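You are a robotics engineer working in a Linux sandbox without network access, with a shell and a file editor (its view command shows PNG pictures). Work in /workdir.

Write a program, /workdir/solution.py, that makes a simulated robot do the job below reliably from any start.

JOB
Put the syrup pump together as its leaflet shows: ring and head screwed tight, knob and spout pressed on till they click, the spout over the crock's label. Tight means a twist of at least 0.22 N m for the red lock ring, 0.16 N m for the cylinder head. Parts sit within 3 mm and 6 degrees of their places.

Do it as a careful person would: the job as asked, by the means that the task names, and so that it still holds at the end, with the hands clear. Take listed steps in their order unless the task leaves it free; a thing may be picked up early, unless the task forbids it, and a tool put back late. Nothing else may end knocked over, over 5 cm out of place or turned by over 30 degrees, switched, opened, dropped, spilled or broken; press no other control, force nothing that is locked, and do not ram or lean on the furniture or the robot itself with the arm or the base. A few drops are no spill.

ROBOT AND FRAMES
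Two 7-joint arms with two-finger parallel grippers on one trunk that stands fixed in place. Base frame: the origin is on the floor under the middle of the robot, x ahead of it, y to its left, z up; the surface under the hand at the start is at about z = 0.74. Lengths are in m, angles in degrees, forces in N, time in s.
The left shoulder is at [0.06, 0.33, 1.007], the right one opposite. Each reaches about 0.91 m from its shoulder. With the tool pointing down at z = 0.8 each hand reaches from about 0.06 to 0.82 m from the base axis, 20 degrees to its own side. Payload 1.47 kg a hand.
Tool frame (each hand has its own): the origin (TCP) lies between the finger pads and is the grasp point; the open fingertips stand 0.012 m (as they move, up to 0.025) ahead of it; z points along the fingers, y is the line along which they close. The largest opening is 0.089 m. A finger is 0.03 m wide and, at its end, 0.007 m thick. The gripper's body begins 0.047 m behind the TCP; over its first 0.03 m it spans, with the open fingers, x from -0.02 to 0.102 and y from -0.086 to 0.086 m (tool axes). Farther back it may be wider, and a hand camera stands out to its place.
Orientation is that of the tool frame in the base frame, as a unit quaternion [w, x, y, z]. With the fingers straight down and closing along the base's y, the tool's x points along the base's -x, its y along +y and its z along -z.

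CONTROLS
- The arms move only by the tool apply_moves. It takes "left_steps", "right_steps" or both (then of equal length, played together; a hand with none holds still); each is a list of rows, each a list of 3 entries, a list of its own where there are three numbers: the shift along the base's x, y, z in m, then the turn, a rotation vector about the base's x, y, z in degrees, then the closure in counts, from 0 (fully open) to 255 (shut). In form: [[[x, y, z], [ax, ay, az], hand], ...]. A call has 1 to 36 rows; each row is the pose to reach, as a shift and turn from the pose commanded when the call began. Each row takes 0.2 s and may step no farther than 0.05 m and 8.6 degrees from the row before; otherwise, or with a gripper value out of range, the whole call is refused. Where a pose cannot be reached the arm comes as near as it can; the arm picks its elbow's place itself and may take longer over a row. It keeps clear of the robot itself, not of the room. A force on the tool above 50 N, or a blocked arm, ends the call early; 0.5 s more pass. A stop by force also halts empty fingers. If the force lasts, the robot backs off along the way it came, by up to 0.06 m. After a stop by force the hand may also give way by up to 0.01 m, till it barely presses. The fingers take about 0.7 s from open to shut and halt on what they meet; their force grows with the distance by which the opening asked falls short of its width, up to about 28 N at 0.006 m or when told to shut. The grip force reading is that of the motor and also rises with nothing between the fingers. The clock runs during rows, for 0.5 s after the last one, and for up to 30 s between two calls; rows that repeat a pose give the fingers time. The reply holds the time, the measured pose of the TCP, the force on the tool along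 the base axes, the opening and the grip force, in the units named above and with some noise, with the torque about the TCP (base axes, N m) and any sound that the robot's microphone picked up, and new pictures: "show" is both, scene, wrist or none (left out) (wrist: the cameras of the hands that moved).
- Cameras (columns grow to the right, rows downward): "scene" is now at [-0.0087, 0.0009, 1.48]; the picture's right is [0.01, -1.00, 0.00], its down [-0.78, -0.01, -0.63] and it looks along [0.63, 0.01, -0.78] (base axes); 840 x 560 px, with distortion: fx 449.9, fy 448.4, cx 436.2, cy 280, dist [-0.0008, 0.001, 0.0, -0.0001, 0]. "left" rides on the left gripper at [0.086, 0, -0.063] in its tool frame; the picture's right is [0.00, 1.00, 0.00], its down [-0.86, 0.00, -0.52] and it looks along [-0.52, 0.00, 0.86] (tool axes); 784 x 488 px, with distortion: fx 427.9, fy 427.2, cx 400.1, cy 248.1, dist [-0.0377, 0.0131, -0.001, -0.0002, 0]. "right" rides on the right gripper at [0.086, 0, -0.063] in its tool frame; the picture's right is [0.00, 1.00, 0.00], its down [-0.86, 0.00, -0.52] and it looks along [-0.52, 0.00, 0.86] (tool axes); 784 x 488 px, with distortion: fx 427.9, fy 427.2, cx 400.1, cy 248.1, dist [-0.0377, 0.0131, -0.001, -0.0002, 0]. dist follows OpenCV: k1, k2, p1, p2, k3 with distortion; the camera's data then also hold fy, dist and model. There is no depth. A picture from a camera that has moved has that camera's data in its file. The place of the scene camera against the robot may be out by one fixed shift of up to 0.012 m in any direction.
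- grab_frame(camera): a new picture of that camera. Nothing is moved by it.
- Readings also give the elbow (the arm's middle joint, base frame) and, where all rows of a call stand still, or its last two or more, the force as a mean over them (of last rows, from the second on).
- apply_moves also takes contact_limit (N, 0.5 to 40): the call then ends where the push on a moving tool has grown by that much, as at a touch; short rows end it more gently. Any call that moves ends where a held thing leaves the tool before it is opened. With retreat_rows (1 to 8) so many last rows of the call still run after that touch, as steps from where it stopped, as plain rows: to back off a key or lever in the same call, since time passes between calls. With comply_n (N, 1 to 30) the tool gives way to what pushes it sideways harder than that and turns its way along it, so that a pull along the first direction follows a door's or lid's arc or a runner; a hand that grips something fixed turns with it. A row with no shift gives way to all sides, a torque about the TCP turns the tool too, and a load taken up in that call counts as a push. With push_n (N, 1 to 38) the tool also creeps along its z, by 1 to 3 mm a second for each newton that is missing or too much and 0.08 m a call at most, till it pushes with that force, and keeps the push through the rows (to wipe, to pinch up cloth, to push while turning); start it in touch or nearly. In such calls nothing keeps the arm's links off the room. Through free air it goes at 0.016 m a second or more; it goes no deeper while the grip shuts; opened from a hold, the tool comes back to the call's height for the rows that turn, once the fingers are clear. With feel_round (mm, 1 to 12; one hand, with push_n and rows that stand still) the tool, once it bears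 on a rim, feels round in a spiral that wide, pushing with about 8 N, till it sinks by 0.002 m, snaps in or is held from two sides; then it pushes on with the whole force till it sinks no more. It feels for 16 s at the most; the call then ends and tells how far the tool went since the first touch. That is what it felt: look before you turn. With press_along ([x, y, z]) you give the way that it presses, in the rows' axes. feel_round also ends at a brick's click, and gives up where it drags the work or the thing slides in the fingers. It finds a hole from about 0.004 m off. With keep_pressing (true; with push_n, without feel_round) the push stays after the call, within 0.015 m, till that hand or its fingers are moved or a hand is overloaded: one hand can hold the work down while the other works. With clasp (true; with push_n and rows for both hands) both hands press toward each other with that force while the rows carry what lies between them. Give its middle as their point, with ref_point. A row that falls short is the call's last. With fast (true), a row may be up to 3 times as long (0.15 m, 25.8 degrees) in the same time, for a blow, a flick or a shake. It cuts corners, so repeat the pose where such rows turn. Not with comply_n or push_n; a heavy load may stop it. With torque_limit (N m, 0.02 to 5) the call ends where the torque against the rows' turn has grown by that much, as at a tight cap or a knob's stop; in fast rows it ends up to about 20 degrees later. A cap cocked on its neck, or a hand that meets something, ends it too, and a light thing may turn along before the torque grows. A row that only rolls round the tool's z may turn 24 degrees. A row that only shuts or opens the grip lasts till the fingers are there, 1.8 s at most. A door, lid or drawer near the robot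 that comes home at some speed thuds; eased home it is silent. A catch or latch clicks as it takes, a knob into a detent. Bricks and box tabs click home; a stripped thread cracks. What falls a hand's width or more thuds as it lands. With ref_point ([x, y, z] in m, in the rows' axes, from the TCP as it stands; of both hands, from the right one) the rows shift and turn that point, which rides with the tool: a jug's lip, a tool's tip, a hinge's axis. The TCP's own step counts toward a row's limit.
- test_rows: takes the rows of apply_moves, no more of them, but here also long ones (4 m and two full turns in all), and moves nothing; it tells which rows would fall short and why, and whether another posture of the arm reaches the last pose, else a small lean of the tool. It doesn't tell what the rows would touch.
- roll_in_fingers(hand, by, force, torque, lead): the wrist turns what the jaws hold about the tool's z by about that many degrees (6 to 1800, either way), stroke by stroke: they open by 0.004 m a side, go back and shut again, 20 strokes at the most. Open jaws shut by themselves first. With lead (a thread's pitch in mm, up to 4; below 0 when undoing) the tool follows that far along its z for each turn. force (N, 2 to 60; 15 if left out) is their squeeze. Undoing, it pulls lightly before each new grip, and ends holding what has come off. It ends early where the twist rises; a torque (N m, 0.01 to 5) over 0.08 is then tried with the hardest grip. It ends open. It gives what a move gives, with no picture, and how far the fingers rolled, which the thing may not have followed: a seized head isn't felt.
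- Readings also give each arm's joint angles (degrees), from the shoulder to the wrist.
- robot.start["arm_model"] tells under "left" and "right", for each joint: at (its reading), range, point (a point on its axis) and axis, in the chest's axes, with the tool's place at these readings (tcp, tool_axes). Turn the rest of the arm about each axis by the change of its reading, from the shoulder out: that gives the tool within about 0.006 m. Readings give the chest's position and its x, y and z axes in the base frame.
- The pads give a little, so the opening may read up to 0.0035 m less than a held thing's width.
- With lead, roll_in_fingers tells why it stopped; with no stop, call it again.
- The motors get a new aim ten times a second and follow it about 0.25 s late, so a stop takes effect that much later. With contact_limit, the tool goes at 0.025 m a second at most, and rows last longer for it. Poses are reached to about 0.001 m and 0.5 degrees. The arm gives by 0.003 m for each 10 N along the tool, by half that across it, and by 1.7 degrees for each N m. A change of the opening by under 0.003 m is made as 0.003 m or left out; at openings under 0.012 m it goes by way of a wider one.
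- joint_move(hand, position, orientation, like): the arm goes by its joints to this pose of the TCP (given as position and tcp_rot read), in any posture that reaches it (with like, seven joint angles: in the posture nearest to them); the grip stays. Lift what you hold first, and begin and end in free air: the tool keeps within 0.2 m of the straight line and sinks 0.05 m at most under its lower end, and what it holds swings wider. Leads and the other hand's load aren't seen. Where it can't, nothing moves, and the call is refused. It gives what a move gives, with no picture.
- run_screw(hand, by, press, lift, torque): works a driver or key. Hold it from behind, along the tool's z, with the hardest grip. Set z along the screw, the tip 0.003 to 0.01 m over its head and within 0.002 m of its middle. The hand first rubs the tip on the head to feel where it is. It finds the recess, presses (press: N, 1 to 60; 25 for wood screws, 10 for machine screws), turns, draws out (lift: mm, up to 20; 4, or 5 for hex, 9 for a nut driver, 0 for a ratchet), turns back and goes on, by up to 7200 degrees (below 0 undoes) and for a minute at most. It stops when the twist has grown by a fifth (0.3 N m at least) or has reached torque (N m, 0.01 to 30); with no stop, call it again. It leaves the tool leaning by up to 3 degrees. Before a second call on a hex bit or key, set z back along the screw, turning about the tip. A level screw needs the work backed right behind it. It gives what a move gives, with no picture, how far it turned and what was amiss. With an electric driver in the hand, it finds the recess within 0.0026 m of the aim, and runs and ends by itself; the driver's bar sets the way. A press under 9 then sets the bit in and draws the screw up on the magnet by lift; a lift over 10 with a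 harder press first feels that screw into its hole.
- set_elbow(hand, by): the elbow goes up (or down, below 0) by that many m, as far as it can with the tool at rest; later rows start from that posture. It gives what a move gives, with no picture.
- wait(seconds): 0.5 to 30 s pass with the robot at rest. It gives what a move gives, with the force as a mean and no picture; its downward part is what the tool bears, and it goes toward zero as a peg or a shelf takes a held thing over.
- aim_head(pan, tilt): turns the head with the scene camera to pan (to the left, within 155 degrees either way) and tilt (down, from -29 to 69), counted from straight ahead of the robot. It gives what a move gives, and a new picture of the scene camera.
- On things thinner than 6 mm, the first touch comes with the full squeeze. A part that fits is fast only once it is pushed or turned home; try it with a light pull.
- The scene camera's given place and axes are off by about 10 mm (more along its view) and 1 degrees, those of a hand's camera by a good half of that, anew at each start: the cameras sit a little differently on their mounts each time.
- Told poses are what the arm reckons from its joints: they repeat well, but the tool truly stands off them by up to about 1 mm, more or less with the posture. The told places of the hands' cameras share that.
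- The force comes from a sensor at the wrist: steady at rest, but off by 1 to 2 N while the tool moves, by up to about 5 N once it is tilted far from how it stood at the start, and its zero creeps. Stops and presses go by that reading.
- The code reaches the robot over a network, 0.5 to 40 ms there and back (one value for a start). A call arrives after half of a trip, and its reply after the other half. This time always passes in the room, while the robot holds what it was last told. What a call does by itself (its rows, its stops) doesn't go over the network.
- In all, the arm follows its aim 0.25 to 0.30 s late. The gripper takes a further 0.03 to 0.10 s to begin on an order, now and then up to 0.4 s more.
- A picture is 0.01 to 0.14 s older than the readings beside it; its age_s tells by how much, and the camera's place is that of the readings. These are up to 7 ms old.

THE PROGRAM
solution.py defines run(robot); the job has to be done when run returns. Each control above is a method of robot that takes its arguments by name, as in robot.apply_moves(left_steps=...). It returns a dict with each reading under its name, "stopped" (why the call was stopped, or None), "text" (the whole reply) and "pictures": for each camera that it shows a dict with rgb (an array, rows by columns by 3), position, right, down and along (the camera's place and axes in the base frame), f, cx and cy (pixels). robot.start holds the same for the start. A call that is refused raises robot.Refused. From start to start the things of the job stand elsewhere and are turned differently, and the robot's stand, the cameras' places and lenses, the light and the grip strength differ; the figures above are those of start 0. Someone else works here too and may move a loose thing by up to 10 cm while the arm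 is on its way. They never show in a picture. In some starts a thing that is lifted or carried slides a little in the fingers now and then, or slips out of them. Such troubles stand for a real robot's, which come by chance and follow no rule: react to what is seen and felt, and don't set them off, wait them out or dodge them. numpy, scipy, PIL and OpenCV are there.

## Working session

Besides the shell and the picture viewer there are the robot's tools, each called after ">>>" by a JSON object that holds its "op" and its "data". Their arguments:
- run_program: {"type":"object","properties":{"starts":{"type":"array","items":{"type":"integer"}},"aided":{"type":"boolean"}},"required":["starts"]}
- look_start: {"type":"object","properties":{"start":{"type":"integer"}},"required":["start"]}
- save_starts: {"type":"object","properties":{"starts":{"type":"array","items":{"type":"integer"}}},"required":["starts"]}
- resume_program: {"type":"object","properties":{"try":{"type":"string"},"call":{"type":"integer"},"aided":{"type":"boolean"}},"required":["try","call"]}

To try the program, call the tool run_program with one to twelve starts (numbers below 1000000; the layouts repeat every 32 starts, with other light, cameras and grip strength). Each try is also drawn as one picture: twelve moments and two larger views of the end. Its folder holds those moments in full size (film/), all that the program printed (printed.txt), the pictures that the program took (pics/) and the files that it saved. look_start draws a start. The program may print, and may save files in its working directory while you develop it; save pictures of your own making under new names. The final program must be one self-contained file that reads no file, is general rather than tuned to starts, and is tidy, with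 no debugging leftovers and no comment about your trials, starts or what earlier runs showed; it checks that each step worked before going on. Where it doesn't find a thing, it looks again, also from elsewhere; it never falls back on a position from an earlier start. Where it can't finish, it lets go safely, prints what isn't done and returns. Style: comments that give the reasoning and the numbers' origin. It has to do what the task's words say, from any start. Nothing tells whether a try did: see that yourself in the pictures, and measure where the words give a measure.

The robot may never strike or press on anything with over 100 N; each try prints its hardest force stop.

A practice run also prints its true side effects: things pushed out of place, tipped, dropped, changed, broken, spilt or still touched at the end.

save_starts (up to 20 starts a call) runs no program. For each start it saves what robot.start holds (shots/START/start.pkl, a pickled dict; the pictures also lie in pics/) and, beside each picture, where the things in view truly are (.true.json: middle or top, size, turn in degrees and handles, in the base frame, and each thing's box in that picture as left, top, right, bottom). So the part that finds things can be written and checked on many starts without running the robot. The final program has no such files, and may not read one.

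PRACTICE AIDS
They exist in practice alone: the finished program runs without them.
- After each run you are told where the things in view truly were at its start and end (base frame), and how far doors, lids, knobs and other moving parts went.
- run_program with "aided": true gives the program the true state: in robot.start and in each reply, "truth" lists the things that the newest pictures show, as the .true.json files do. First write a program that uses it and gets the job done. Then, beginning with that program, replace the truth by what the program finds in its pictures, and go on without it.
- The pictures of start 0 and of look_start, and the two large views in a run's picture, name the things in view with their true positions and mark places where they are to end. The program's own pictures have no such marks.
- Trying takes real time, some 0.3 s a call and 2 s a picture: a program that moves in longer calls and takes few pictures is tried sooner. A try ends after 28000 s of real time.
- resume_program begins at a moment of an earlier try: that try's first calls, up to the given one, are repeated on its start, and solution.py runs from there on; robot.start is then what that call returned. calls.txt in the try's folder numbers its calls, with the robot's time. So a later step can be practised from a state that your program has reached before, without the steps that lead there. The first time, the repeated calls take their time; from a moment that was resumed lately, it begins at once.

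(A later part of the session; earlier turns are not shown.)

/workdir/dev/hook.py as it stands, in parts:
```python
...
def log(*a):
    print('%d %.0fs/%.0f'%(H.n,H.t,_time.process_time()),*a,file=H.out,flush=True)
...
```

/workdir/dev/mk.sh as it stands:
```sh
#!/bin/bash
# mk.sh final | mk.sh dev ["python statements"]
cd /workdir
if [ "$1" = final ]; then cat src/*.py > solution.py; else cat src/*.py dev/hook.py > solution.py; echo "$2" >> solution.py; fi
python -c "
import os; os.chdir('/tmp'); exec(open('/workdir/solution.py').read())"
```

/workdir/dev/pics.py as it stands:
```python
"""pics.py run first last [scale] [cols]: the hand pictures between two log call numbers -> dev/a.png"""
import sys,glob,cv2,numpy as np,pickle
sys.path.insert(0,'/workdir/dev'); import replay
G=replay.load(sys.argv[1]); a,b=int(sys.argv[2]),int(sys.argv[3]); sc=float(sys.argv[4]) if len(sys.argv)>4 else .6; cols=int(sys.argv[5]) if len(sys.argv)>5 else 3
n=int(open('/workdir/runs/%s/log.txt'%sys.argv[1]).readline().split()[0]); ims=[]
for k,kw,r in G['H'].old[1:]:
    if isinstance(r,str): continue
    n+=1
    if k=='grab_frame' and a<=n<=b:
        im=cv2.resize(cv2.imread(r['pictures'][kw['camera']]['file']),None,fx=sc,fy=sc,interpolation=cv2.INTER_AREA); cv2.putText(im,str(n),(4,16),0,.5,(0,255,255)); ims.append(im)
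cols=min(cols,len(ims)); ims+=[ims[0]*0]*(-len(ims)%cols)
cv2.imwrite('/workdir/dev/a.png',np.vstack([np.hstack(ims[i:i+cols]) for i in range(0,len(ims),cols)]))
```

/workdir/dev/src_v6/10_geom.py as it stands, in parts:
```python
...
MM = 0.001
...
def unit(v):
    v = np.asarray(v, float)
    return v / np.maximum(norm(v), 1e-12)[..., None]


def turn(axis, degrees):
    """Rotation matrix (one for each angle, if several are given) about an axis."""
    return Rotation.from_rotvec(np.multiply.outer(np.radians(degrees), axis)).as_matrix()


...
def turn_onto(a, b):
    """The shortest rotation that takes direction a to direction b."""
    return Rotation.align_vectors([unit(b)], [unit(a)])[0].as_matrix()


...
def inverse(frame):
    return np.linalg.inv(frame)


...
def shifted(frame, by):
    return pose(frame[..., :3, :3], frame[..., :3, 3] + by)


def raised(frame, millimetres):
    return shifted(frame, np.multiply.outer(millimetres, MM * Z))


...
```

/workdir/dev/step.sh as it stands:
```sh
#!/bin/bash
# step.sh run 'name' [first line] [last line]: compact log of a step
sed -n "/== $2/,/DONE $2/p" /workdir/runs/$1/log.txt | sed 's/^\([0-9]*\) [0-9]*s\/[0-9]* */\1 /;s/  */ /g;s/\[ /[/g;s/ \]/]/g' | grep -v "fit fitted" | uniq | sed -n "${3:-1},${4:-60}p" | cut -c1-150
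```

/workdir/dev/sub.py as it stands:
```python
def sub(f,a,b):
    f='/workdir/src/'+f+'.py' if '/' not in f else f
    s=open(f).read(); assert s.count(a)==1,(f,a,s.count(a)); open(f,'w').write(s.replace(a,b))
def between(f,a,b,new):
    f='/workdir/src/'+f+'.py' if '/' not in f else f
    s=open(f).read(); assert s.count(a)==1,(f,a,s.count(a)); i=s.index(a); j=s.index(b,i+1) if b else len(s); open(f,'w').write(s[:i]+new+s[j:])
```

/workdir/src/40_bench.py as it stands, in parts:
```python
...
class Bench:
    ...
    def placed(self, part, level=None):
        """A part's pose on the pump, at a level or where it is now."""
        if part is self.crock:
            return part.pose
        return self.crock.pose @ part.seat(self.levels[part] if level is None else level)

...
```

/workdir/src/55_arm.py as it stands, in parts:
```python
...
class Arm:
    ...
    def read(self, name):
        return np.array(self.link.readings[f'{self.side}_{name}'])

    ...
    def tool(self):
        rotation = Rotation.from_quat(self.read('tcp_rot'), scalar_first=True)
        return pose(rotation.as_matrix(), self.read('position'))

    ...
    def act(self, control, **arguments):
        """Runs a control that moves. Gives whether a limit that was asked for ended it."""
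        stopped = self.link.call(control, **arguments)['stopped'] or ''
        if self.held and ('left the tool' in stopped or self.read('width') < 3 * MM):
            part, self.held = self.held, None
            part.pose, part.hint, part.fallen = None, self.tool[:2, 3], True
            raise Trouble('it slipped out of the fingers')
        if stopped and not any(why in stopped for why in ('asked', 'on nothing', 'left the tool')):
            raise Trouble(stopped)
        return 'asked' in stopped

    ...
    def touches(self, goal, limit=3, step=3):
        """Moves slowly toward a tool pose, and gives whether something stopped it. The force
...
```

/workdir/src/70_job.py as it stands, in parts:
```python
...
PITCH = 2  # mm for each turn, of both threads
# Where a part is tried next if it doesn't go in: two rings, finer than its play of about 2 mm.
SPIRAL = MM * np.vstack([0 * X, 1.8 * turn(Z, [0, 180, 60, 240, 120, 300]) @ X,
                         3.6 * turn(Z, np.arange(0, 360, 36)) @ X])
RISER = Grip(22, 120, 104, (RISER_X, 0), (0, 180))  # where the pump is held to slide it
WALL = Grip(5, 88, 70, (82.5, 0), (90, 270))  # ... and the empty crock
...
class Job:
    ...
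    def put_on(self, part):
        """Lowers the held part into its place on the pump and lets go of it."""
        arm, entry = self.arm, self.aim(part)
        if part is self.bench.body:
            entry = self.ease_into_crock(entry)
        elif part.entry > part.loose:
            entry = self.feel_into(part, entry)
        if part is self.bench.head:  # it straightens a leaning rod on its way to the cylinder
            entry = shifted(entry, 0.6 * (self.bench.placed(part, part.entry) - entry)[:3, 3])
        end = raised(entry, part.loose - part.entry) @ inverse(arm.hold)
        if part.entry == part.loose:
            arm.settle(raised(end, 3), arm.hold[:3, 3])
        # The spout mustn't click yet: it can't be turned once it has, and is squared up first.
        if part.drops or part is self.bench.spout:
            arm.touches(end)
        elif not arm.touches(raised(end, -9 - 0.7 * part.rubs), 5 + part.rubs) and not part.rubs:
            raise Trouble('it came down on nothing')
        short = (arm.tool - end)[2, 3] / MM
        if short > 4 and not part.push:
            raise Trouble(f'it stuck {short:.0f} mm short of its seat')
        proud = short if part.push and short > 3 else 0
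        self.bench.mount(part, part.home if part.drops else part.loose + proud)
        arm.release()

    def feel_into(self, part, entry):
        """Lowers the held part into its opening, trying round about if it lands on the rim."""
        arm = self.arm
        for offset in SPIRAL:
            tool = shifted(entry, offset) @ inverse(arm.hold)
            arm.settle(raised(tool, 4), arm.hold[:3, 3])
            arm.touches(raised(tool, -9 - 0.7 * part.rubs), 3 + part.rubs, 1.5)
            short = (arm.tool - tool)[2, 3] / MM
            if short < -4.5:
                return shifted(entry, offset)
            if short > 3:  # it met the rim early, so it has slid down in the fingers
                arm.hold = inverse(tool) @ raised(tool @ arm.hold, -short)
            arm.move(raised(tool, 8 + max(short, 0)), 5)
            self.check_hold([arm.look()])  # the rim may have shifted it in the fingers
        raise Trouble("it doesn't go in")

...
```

```bash
cd /workdir; cat dev/s.sh; dev/s.sh 050_start200 'spring' 1 110 | cut -c1-170
```

```text
#!/bin/bash
# s.sh run name first last: as step.sh, with only the last of each run of plans
/workdir/dev/step.sh $1 "$2" 1 2000 | awk '/ plan /{p=$0; next} {if(p!=""){print p; p=""} print}' | grep -v "find crock\|evidence 1.00\|still_there\|fit check_hold" | sed -n "${3:-1},${4:-40}p"
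363 == spring
363 plan w28 5.9 right pad[-0. 0. 18.] pick hd-100 ln19 place hd46 ln30
374 measure spring m0.45 [0.763 -0.163 0.773] hd-92.6 ln54.5 err[-0.7 -0.7 0.8] true hd-120 ln54
374 plan w28 7.4 right pad[-0. 0. 18.] pick hd-89 ln24 place hd46 ln30
379 touches take False [0.1 1.5 1.1] [0.2 1.6 2.4]
381 taken w 0.0275 27.9
389 hold [0.638 0.117 0.979] hd-142.7 ln19.5 err[-0.3 3.4 1.5] true hd35 ln21
389 measure crock m0.42 [0.62 0.148 0.79] hd-178.7 ln0.0 err[-2.5 2.1 0.2] true hd-179 ln0
391 touches aim False [-0.4 -0.2 -1.2] [0.5 0.5 0.6]
393 hold [0.66 0.149 0.918] hd-178.5 ln0.3 err[1.8 2.2 3.2] true hd2 ln4
393 fit opening_for m0.40 [0. 0. -0.] [0.1 0.2 0.8]
398 touches feel_into True [0.2 0.5 11.9] [0.4 0.4 1.3]
401 hold [0.66 0.15 0.92] hd-178.8 ln0.1 err[2.3 2.5 2.] true hd2 ln4
406 touches feel_into True [-0.1 -0.1 11.8] [1. 0.4 1.4]
409 hold [0.662 0.149 0.92] hd-178.3 ln0.5 err[1.6 2.4 2.2] true hd3 ln4
414 touches feel_into True [0.6 -0.3 12.1] [0.6 0.1 1.9]
417 hold [0.658 0.15 0.918] hd-178.8 ln0.2 err[2. 2.7 -0.4] true hd2 ln4
422 touches feel_into True [0.4 0.6 8.7] [1.1 0.2 1.5]
425 hold [0.661 0.151 0.918] hd-178.8 ln0.6 err[1.9 1.8 -0.3] true hd2 ln4
430 touches feel_into True [-0.3 -0.2 8.9] [0.3 0.1 1.1]
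433 hold [0.659 0.148 0.918] hd-178.3 ln0.3 err[2. 2.4 -0.5] true hd2 ln4
438 touches feel_into True [0.2 0.1 8.9] [0.7 0.1 1.3]
441 hold [0.658 0.15 0.918] hd-178.3 ln0.3 err[1.4 2.3 0.] true hd2 ln4
446 touches feel_into True [0.8 -0.1 9.] [0.7 0.1 1.2]
449 hold [0.66 0.147 0.917] hd-178.8 ln0.3 err[1.4 2.4 -0.9] true hd2 ln4
454 touches feel_into True [0.2 0.1 9.1] [0.4 0.2 1.3]
457 hold [0.664 0.149 0.918] hd-178.3 ln0.3 err[1.8 2.1 -0.4] true hd2 ln4
462 touches feel_into True [-0. 0.3 8.1] [0.4 0.3 1.4]
465 hold [0.663 0.151 0.917] hd-178.8 ln0.4 err[2. 2.2 -0.8] true hd2 ln4
470 touches feel_into True [0.2 -0.4 8.9] [0.7 -0.1 0.5]
473 hold [0.661 0.154 0.918] hd-178.4 ln0.3 err[2. 2.6 -0.4] true hd2 ln4
478 touches feel_into True [0.5 0. 9.4] [0.4 0.3 1.2]
481 hold [0.659 0.152 0.918] hd-178.4 ln0.5 err[2. 2.4 -0.7] true hd2 ln4
486 touches feel_into True [-0.2 -0. 9.2] [0.7 0. 1.6]
489 hold [0.657 0.151 0.918] hd-178.7 ln0.5 err[1.9 2. -0.2] true hd2 ln4
494 touches feel_into True [0.5 0.2 9.1] [0.4 0.2 1.6]
497 hold [0.657 0.149 0.917] hd-178.7 ln0.3 err[1.5 2.3 -0.7] true hd2 ln4
502 touches feel_into True [-0.2 0.3 9.] [0.1 -0.1 1.6]
505 hold [0.658 0.146 0.918] hd-178.7 ln0.1 err[1.9 2.4 -0.3] true hd2 ln4
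510 touches feel_into True [-0.2 0.6 8.8] [0.4 0.4 1.6]
513 hold [0.659 0.145 0.918] hd-179.0 ln0.2 err[2.2 2.8 -0.4] true hd2 ln4
518 touches feel_into True [-0. 0.3 9.] [-0.1 -0.1 1.4]
521 hold [0.661 0.146 0.918] hd-179.0 ln0.3 err[2.1 2.7 -0.5] true hd2 ln4
526 touches feel_into True [0.3 -0. 9.1] [0.8 -0.1 1.5]
529 hold [0.662 0.147 0.918] hd-179.0 ln0.3 err[2.4 1.9 -0.3] true hd2 ln4
529 TROUBLE spring it doesn't go in @ assemble put_on feel_into
530 REFUSED joint_move it found no way there; nothing moved
535 touches set_down True [0.5 0.9 2.9] [1.1 1.3 1.6]
549 == spring
549 plan w28 13.1 right pad[-5. 0. 21.] pick hd91 ln24 place hd-119 ln30
549 bearing w22 5.7 left pad[0. 0. 13.] pick hd1 ln0 place hd1 ln0
549 plan w28 13.1 right pad[-5. 0. 21.] pick hd91 ln24 place hd-119 ln30
561 measure spring m0.54 [0.764 -0.163 0.772] hd-90.0 ln53.6 err[-0.8 -0.6 -0.1] true hd-120 ln54
561 plan w28 10.9 right pad[0. 0. 22.] pick hd101 ln14 place hd-179 ln45
567 touches take True [-1.1 0.3 5.7] [-0.2 0.2 1.6]
567 TROUBLE spring the fingers came down on something @ assemble take
580 == spring
580 plan w28 13.3 right pad[-5. -0. 22.] pick hd-83 ln14 place hd46 ln60
580 bearing w22 5.7 left pad[0. 0. 13.] pick hd1 ln0 place hd1 ln0
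580 plan w28 13.3 right pad[-5. -0. 22.] pick hd-83 ln14 place hd46 ln60
592 measure spring m0.54 [0.765 -0.158 0.771] hd-89.6 ln56.0 err[-0. -0.2 0.6] true hd-118 ln58
592 plan w28 11.7 right pad[-5. -0. 22.] pick hd-82 ln13 place hd46 ln60
600 touches take True [-0.8 0.2 4.7] [0.2 0.4 2.1]
600 TROUBLE spring the fingers came down on something @ assemble take
613 == spring
613 plan w28 15.8 right pad[-9. 0. 20.] pick hd91 ln34 place hd-119 ln22
613 bearing w22 5.7 left pad[0. 0. 13.] pick hd1 ln0 place hd1 ln0
613 plan w28 15.8 right pad[-9. 0. 20.] pick hd91 ln34 place hd-119 ln22
625 measure spring m0.54 [0.765 -0.158 0.77] hd-89.8 ln58.5 err[-0.4 0.2 -0.2] true hd-118 ln58
625 plan w28 15.5 right pad[-9. 0. 20.] pick hd90 ln36 place hd-119 ln22
630 touches take False [0.1 0.2 0.3] [0.6 0. 1.1]
632 taken w 0.0272 27.6
639 hold [0.648 0.127 0.986] hd-179.1 ln0.5 err[0.4 0.2 -0.1] true hd16 ln1
639 measure crock m0.40 [0.621 0.149 0.79] hd-179.1 ln0.0 err[-1.7 2.6 0.2] true hd-179 ln0
641 touches aim False [-0.6 -0.1 -0.2] [0.1 0.2 0.7]
643 hold [0.661 0.149 0.92] hd-179.0 ln0.2 err[0.9 -0.1 -0.3] true hd16 ln1
643 fit opening_for m0.48 [-0. 0. 0.5] [0.1 -0.6 0.8]
647 touches feel_into False [-0.1 -0.2 0.8] [0.1 0.3 0.5]
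648 touches put_on False [-0.1 -0.1 -0.2] [0.5 0.3 0.4]
655 measure crock m0.43 [0.621 0.149 0.79] hd-179.2 ln0.0 err[-1.9 2.8 0.1] true hd-179 ln0
655 fit sight m0.47 [2.8 -0.7 0.] [1.3 -0.5 0.3]
655 evidence 0.59
655 DONE spring [0.661 0.149 0.805] hd-179.2 ln0.0 err[-0.9 0.4 0.] true hd14 ln0
```

```bash
cd /workdir; export OMP_NUM_THREADS=1 OPENBLAS_NUM_THREADS=1; dev/s.sh 050_start210 'spring' 1 22 | cut -c1-150; dev/s.sh 050_start209 'spout' 1 40 | cut -c1-190; dev/s.sh 050_start212 'cylinder head' 1 36 | cut -c1-150; python dev/pics.py 050_start200 561 610 0.6 3
```

```text
320 == spring
320 plan w28 10.3 right pad[-9. -0. 22.] pick hd-83 ln15 place hd24 ln75
333 measure spring m0.51 [0.723 -0.268 0.753] hd96.6 ln90.0 err[0.2 -1.5 -1.2] true hd97 ln90
333 plan w28 9.6 right pad[-9. -0. 22.] pick hd-83 ln15 place hd24 ln75
339 touches take True [0.6 -0.2 13.5] [-0.6 -0.4 1.1]
339 TROUBLE spring the fingers came down on something @ assemble take
352 == spring
352 plan w28 11.0 right pad[-9. 0. 22.] pick hd97 ln15 place hd39 ln75
364 measure spring m0.45 [0.723 -0.267 0.753] hd97.0 ln90.0 err[0.4 -1.2 -0.6] true hd97 ln90
364 plan w28 10.7 right pad[-9. 0. 22.] pick hd97 ln15 place hd39 ln75
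369 touches take False [0. -0.4 -0.9] [-0.5 0.7 -0.2]
371 taken w 0.0272 27.6
372 REFUSED joint_move it found no way there; nothing moved
380 hold [0.535 0.046 0.955] hd-172.7 ln76.8 err[0.2 -1.2 0.5] true hd109 ln103
380 measure crock m0.51 [0.569 0.072 0.79] hd173.9 ln0.0 err[-0.3 0.4 -0.3] true hd175 ln0
382 touches aim False [0.1 -0.1 0.3] [-0.2 -1.4 2.2]
384 hold [0.609 0.068 0.92] hd174.0 ln0.2 err[0.6 0.1 1.8] true hd114 ln179
384 fit opening_for m0.53 [-0. -0. 0.3] [0. -0.8 -0.1]
389 touches feel_into True [-0.2 -0.2 10.1] [-0.4 -2. 2.9]
392 hold [0.608 0.067 0.918] hd173.8 ln0.5 err[-0. -0.8 1.3] true hd114 ln179
397 touches feel_into True [0.3 0.3 10.8] [-0.6 -1.5 2.9]
400 hold [0.611 0.066 0.919] hd173.8 ln0.4 err[-0.2 -0.8 0.9] true hd114 ln179
685 == spout
685 plan w30 25.1 right pad[-5. 0. 22.] pick hd-21 ln20 place hd92 ln90
685 bearing w22 6.2 left pad[-0. 0. 13.] pick hd2 ln15 place hd2 ln15
685 plan w30 6.3 left pad[0. -0. 22.] pick hd-25 ln14 place hd-135 ln12
693 measure spout m0.57 [0.489 -0.216 0.758] hd63.7 ln111.6 err[-0.6 -0.1 -0.3] true hd-143 ln112
693 plan w30 9.0 left pad[0. -0. 22.] pick hd-28 ln14 place hd-135 ln12
702 measure spout m0.56 [0.489 -0.216 0.758] hd63.8 ln111.5 err[-1. -0.5 -0.5] true hd-143 ln112
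702 plan w30 9.9 left pad[0. -0. 22.] pick hd-28 ln15 place hd-135 ln12
708 touches take True [-0.4 -0.8 4.9] [0.2 0.1 1.2]
708 TROUBLE spout the fingers came down on something @ assemble take
726 == spout
726 plan w30 38.5 right pad[-5. 0. 22.] pick hd-21 ln25 place hd91 ln90
726 bearing w22 6.1 left pad[-0. 0. 13.] pick hd1 ln15 place hd1 ln15
726 plan w12 17.4 right pad[0. 0. 22.] pick hd-116 ln14 place hd135 ln3
736 measure spout m0.53 [0.489 -0.216 0.757] hd63.6 ln111.8 err[-1.2 -0.1 -0.5] true hd-143 ln112
736 plan w12 17.0 right pad[0. 0. 22.] pick hd-116 ln14 place hd135 ln3
741 touches take False [-0.5 0.2 0.] [0.1 -0.4 -0.1]
743 taken w 0.0117 27.2
748 touches set_down True [-0. -0.2 3.6] [0.1 -0.7 0.2]
751 plan w30 12.8 right pad[-5. -0. 18.] pick hd-0 ln63 place hd-89 ln45
751 bearing w22 6.1 right pad[-0. 0. 13.] pick hd1 ln15 place hd1 ln15
751 plan w30 12.8 right pad[-5. -0. 18.] pick hd-0 ln63 place hd-89 ln45
755 SHORT right hand out of reach, approached as far as the arm can row 8 (row 8: the arm would meet the other arm; short by 0.021 m and 0.0 degrees)
755 TROUBLE spout the arm didn't get there @ assemble take approach look_closely go
756 SHORT right hand out of reach, approached as far as the arm can row 1 (row 1: the arm would meet the other arm; short by 0.009 m and 0.0 degrees)
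773 == spout
773 plan w30 16.1 right pad[0. -0. 18.] pick hd180 ln33 place hd91 ln75
773 bearing w22 6.1 left pad[-0. 0. 13.] pick hd1 ln15 place hd1 ln15
773 plan w30 16.1 right pad[0. -0. 18.] pick hd180 ln33 place hd91 ln75
782 measure spout m0.48 [0.466 0.26 0.751] hd-90.1 ln108.0 err[1.9 0.3 -1.5] true hd90 ln108
782 plan w30 14.4 right pad[0. -0. 18.] pick hd178 ln33 place hd91 ln75
787 touches take False [-0.3 0.1 0.1] [0.5 -0.3 -0.1]
789 taken w 0.0297 27.7
797 hold [0.43 0.077 0.961] hd132.8 ln57.2 err[-1.5 -0.3 -1.4] true hd166 ln57
797 measure crock m0.51 [0.501 0.113 0.79] hd-178.8 ln0.0 err[2. 0.2 0.1] true hd-178 ln0
799 touches aim False [-0.8 0.7 -0.3] [-0.1 -0.7 -0.6]
801 hold [0.418 0.112 0.912] hd-178.8 ln0.2 err[0.2 -0.4 -1.2] true hd-179 ln0
801 fit opening_for m0.47 [0. -0. 0.2] [-0. 0.1 0.3]
805 touches feel_into False [-0.3 0. -0.6] [0.1 -0.4 -0.7]
806 touches put_on False [-0.3 0.2 0.7] [-0.1 -0.6 -0.6]
407 == cylinder head
407 plan w50 7.3 left pad[5. 0. 19.] pick hd-23 ln7 place hd89 ln7
418 measure cylinder head m0.54 [0.461 0.195 0.748] hd13.8 ln0.0 err[0.3 -0.4 -0.1] true hd-168 ln0
418 plan w50 6.4 left pad[5. 0. 19.] pick hd-16 ln7 place hd89 ln7
423 touches take False [-0.4 -0.1 -0.4] [-0.2 0.7 -0.6]
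425 taken w 0.05 27.3
432 hold [0.593 -0.043 1.011] hd-1.6 ln0.5 err[-0. -0.5 1.] true hd-63 ln0
432 measure crock m0.46 [0.631 -0.042 0.79] hd-1.2 ln0.0 err[-1.8 -1.9 0.1] true hd-1 ln0
434 touches aim False [-0.1 0.6 -0.3] [-0.9 0.6 -0.5]
436 hold [0.591 -0.04 0.939] hd-1.1 ln0.3 err[-0.6 -0.2 0.5] true hd-62 ln0
436 fit opening_for m0.41 [-1.4 2.3 -0.] [3. 1.8 0.3]
440 touches feel_into False [-0.7 0.9 -0.7] [-0.7 0.6 -0.6]
442 touches put_on True [-0. 0.1 13.7] [-1.3 0.9 -0.3]
442 TROUBLE cylinder head it stuck 5 mm short of its seat @ assemble put_on
447 touches set_down True [-0.2 0. 3.4] [-0.1 0.3 -1.2]
464 == cylinder head
464 plan w50 8.1 left pad[12. -0. 19.] pick hd-31 ln30 place hd-136 ln30
472 measure cylinder head m0.50 [0.461 0.195 0.748] hd-20.5 ln0.0 err[-0.1 -1.1 0.4] true hd-167 ln0
472 plan w50 7.1 left pad[12. 0. 19.] pick hd9 ln22 place hd74 ln22
477 touches take False [0.1 0.1 0.] [-0.6 0.5 -1.1]
479 taken w 0.05 27.5
486 hold [0.597 -0.029 1.01] hd17.2 ln7.5 err[-0.4 0.1 -0.] true hd-85 ln7
486 measure crock m0.46 [0.631 -0.042 0.79] hd-1.1 ln0.0 err[-1.8 -1.9 0.] true hd-1 ln0
488 touches aim False [0.2 -0.3 0.1] [-1.2 1. -0.7]
490 hold [0.592 -0.041 0.94] hd-1.3 ln0.2 err[-0.1 0.1 0.8] true hd-103 ln0
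490 fit opening_for m0.43 [-0.5 1.5 -0.] [2.1 0.8 0.1]
494 touches feel_into False [-1.1 -0.1 -1.] [-1.2 1.1 -0.8]
496 touches put_on True [-0. 0.1 12.3] [-2.2 1.2 -1.2]
499 bearing w50 3.1 left pad[-5. -0. 19.] pick hd-31 ln7 place hd-31 ln7
506 measure crock m0.47 [0.632 -0.043 0.79] hd-1.5 ln0.0 err[-0.9 -2.7 0.2] true hd-1 ln0
506 fit sight m0.49 [1.8 0.1 0.] [-0.4 -0. 0.6]
511 touches reach_for False [0.2 0. -0.6] [-0.4 0.6 -0.2]
514 turn False 19 left -0 z0.8989 [-2.1 1.4 -0.5] [-0.12 -0.07 0.03] wound 0
518 turn False 19 left -0 z0.8981 [-1.8 1.8 -0.1] [-0.12 -0.04 0.01] wound 150
522 turn False 19 left -0 z0.8964 [-2.1 1.2 -0.4] [-0.14 -0.06 0.04] wound 300
526 turn False 19 left -0 z0.8961 [-1.3 1.5 -0.4] [-0.14 -0.09 0.03] wound 450
```

View /workdir/dev/a.png

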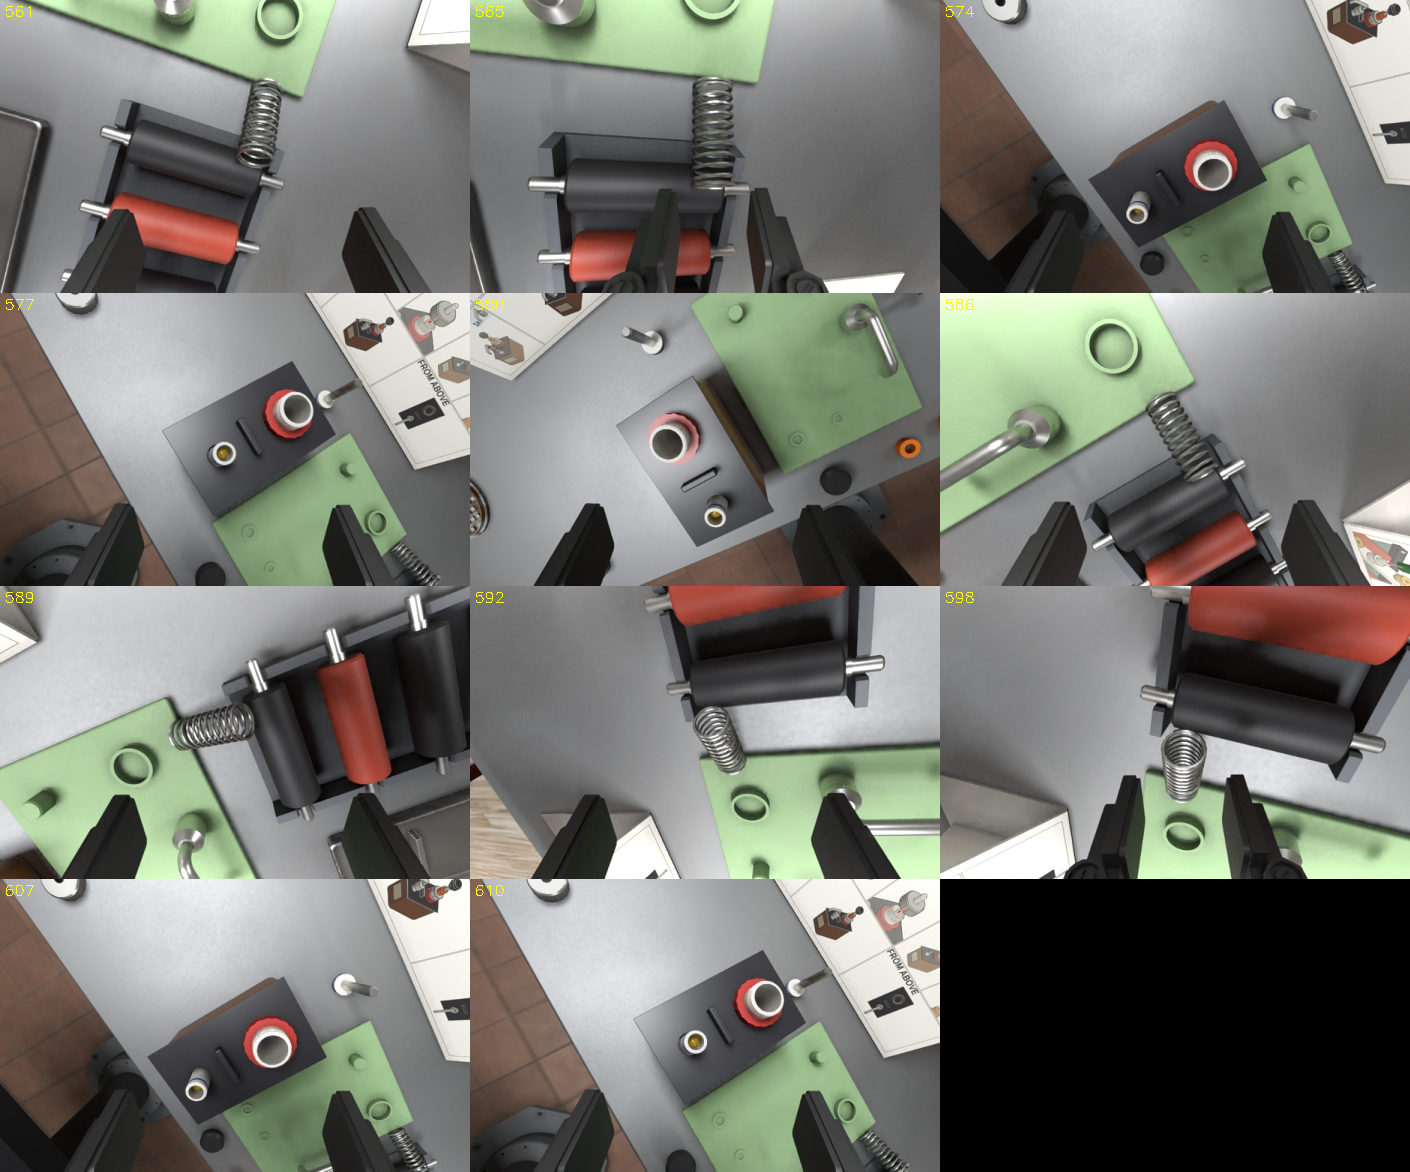

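```bash
cd /workdir; cat > dev/heads.py <<'EOF'
import glob,re,numpy as np
np.set_printoptions(suppress=True,linewidth=200,precision=1)
R=[]
for f in sorted(glob.glob('runs/03[0169]*/log.txt')+glob.glob('runs/0[45]*/log.txt')):
    on=False; last=None
    for l in open(f):
        if '== ' in l: on='cylinder head' in l
        if not on: continue
        v=[np.array(x.split(),float) for x in re.findall(r'\[([-\d. ]+)\]',l)]
        if 'fit opening_for' in l: last=v
        if 'touches put_on' in l and last:
            t,s=last; p=s[:2]-87*np.radians([t[1],-t[0]])
            R.append((np.hypot(*s[:2]),np.hypot(*p),np.hypot(*(0.4*s[:2]-p)),v[0][2]-9,f[5:18],s[:2],p,v[1]))
R.sort(key=lambda r:-r[3])
print(len(R))
for r in R[:22]: print('top %.1f piston %.1f diff %.1f short %.1f'%r[:4],*r[4:])
A=np.array([r[:4] for r in R]); print(np.percentile(A,[10,50,90,97],axis=0)); print(np.corrcoef(A.T))
EOF
python dev/heads.py
```

```text
75
top 3.8 piston 0.1 diff 1.5 short 6.4 031_start73/l [ 3.7 -0.7] [0.1 0.1] [0.3 0.  0.5]
top 3.5 piston 0.6 diff 2.0 short 4.7 050_start212/ [3.  1.8] [-0.5 -0.3] [-1.3  0.9 -0.3]
top 1.3 piston 0.6 diff 0.4 short 3.9 039_start136/ [ 1.3 -0.3] [ 0.4 -0.5] [-1.  -0.3 -1.6]
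top 2.3 piston 0.9 diff 1.4 short 3.6 041_start130/ [2.3 0.2] [-0.1 -0.9] [-0.5 -0.3  0. ]
top 3.9 piston 0.3 diff 1.3 short 3.6 050_start216/ [ 3.9 -0.4] [ 0.3 -0.1] [-2.1  1.4 -1.2]
top 1.8 piston 0.7 diff 0.7 short 3.5 031_start80/l [1.5 1. ] [-0.   0.7] [-0.3 -0.9  0.6]
top 2.2 piston 0.2 diff 1.1 short 3.3 050_start212/ [2.1 0.8] [-0.2  0. ] [-2.2  1.2 -1.2]
top 1.7 piston 0.3 diff 0.5 short 2.3 031_start93/l [1.5 0.9] [ 0.3 -0. ] [0.3 0.4 1.2]
top 1.3 piston 0.6 diff 0.2 short 1.3 036_start123/ [1.3 0.1] [ 0.5 -0.2] [ 0.  -0.6  0.8]
top 2.4 piston 0.3 diff 0.9 short 1.3 041_start139/ [1.4 1.9] [-0.1  0.2] [-0.4  0.8  0.7]
top 0.7 piston 0.6 diff 0.4 short 1.2 041_start137/ [ 0.6 -0.4] [ 0.6 -0.1] [0.2 0.5 0.5]
top 1.2 piston 0.3 diff 0.4 short 1.1 039_start129/ [1.1 0.4] [0.  0.2] [ 0.3 -0.6  0.6]
top 0.5 piston 0.1 diff 0.1 short 1.0 041_start127/ [ 0.3 -0.4] [-0.  -0.1] [-0.3  0.3  0.2]
top 0.8 piston 0.3 diff 0.4 short 1.0 041_start142/ [0.1 0.8] [0.3 0. ] [0.5 0.  0.4]
top 1.6 piston 0.2 diff 0.6 short 0.8 039_start125/ [1.6 0.3] [ 0.1 -0.2] [-0.7 -0.5  0.6]
top 0.8 piston 0.7 diff 0.4 short 0.7 030_start33/l [0.5 0.6] [0.3 0.6] [-0.7 -0.8  1. ]
top 2.2 piston 0.5 diff 0.4 short 0.7 031_start81/l [1.3 1.8] [0.2 0.4] [0.4 0.1 0.7]
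top 1.7 piston 1.0 diff 0.9 short 0.7 039_start126/ [ 1.6 -0.7] [0.7 0.7] [0.6 0.3 0.4]
top 0.8 piston 0.6 diff 0.5 short 0.6 031_start91/l [ 0.8 -0. ] [ 0.3 -0.5] [-0.4 -1.3  0.4]
top 2.1 piston 0.1 diff 0.9 short 0.6 039_start133/ [2.1 0.2] [-0.  -0.1] [-0.2  1.   0.1]
top 0.4 piston 0.4 diff 0.5 short 0.6 050_start205/ [0.2 0.4] [ 0.2 -0.4] [-0.2  0.4  0.9]
top 0.1 piston 0.9 diff 0.9 short 0.5 030_start40/l [ 0.1 -0. ] [-0.2  0.9] [ 1.1 -0.2  0.3]
[[ 0.4  0.2  0.3 -0.1]
 [ 1.1  0.5  0.6  0.3]
 [ 2.4  0.9  1.1  1.9]
 [ 3.4  1.4  1.5  3.8]]
[[ 1.  -0.1  0.5  0.5]
 [-0.1  1.   0.4 -0.1]
 [ 0.5  0.4  1.   0.4]
 [ 0.5 -0.1  0.4  1. ]]
```

```bash
cd /workdir; python - <<'EOF'
exec(open('/workdir/dev/sub.py').read())
between('70_job','# Where a part is tried next','RISER = Grip','''# Where a part is tried next if it doesn't go in, in steps finer than its play of about 2 mm. The
# hold is least sure along the pads' faces, so the tries go that way (x) first and farthest.
SPIRAL = 1.8 * MM * np.vstack([np.outer([0, 1, -1, 2, -2], X), turn(Z, [60, 240, 120, 300]) @ X,
                               np.outer([3, -3, 4, -4], X),
                               2 * turn(Z, [36, 72, 108, 144, 216, 252, 288, 324]) @ X])
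''')
sub('70_job','''        for offset in SPIRAL:
''','''        for offset in SPIRAL @ turn_onto(Y, arm.tool[:3, 1] * [1, 1, 0]).T * [1, 1, 0]:
''')
sub('70_job','''            entry = shifted(entry, 0.6 * (self.bench.placed(part, part.entry) - entry)[:3, 3])
''','''            entry = shifted(entry, 0.9 * (self.bench.placed(part, part.entry) - entry)[:3, 3])
            arm.touches(raised(entry, -30) @ inverse(arm.hold), 6)
''')
EOF
grep -n "turn_onto" src/*.py | head -20
```

```text
src/10_geom.py:28:def turn_onto(a, b):
src/20_shapes.py:163:        return np.vstack([point + spokes @ turn_onto(Z, step).T
src/20_shapes.py:189:        spokes = self.CIRCLE @ turn_onto(Z, toward).T
src/55_arm.py:280:        cameras = np.array([pose(turn_onto(Z, target - place), place) for place in eyes])
src/55_arm.py:297:        upright = turn_vector(turn_onto(frame[:3, 2], -Z))
src/70_job.py:60:                ahead = turn_onto(-Z, [max(0.52 - x, 0), 0, TABLE - eye[2]])
src/70_job.py:375:        for offset in SPIRAL @ turn_onto(Y, arm.tool[:3, 1] * [1, 1, 0]).T * [1, 1, 0]:
```

```bash
cd /workdir; python - <<'EOF'
exec(open('/workdir/dev/sub.py').read())
sub('70_job','''        for offset in SPIRAL @ turn_onto(Y, arm.tool[:3, 1] * [1, 1, 0]).T * [1, 1, 0]:
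''','''        along = unit(np.cross(arm.tool[:3, 1], Z))
        for offset in SPIRAL @ [along, np.cross(Z, along), Z]:
''')
EOF
for f in runs/*/log.txt; do grep -q DROP $f || grep -H "slipped out" $f; done | sed 's/it slipped out of the fingers//; s/runs\///; s/\/log.txt//' | cut -c1-140
```

```text
023_start19:93 162s/52 TROUBLE pump body  @ assemble:1966 put_on:1789 look_closely:1429 go:1357 move:1286 follow:1280 act:1265
023_start9:135 215s/55 TROUBLE cover  @ assemble:1965 take:1731 move:1286 follow:1280 act:1265
030_start41:139 239s/81 TROUBLE cover  @ assemble put_on aim locate recover search_for look_from go swing_over
031_start78:610 1030s/182 TROUBLE knob  @ assemble put_on aim look_closely go
031_start85:117 200s/92 TROUBLE cover  @ assemble put_on aim look_closely go swing_over
031_start85:668 1077s/164 TROUBLE knob  @ assemble take move
031_start86:118 208s/94 TROUBLE cover  @ assemble put_on aim look_closely go
036_start113:412 651s/78 TROUBLE cylinder head  @ assemble put_on aim look_closely go
036_start113:573 935s/123 TROUBLE collar  @ assemble put_on aim look_closely go
039_start125:176 274s/53 TROUBLE lock ring  @ assemble put_on aim look_closely go
039_start125:215 341s/66 TROUBLE lock ring  @ assemble put_on aim look_closely go
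039_start128:159 271s/66 TROUBLE lock ring  @ assemble put_on aim look_closely go
039_start128:194 325s/76 TROUBLE lock ring  @ assemble take move
039_start136:873 1451s/177 TROUBLE collar  @ assemble put_on aim look_closely go swing_over
040_start136:1000 1732s/96 TROUBLE collar  @ assemble put_on aim look_closely go swing_over
040_start136:1851 2807s/249 TROUBLE collar  @ assemble take move
041_start130:69 123s/57 TROUBLE pump body  @ assemble take move
041_start140:122 210s/60 TROUBLE cover  @ assemble put_on aim go move
041_start140:272 496s/135 TROUBLE cover  @ assemble put_on aim look_closely go move
050_start213:669 1069s/96 TROUBLE spout  @ assemble take move
050_start214:631 993s/93 TROUBLE knob  @ assemble put_on aim look_closely go
```

```bash
cd /workdir; dev/mk.sh dev "H.drop={n:.3 for n in ('lock ring','small ball','large ball','spring','plunger','cylinder head','collar','knob','spout')}; H.drop['pump body']=H.drop['cover']=.15"
```

```text
(no output)
```

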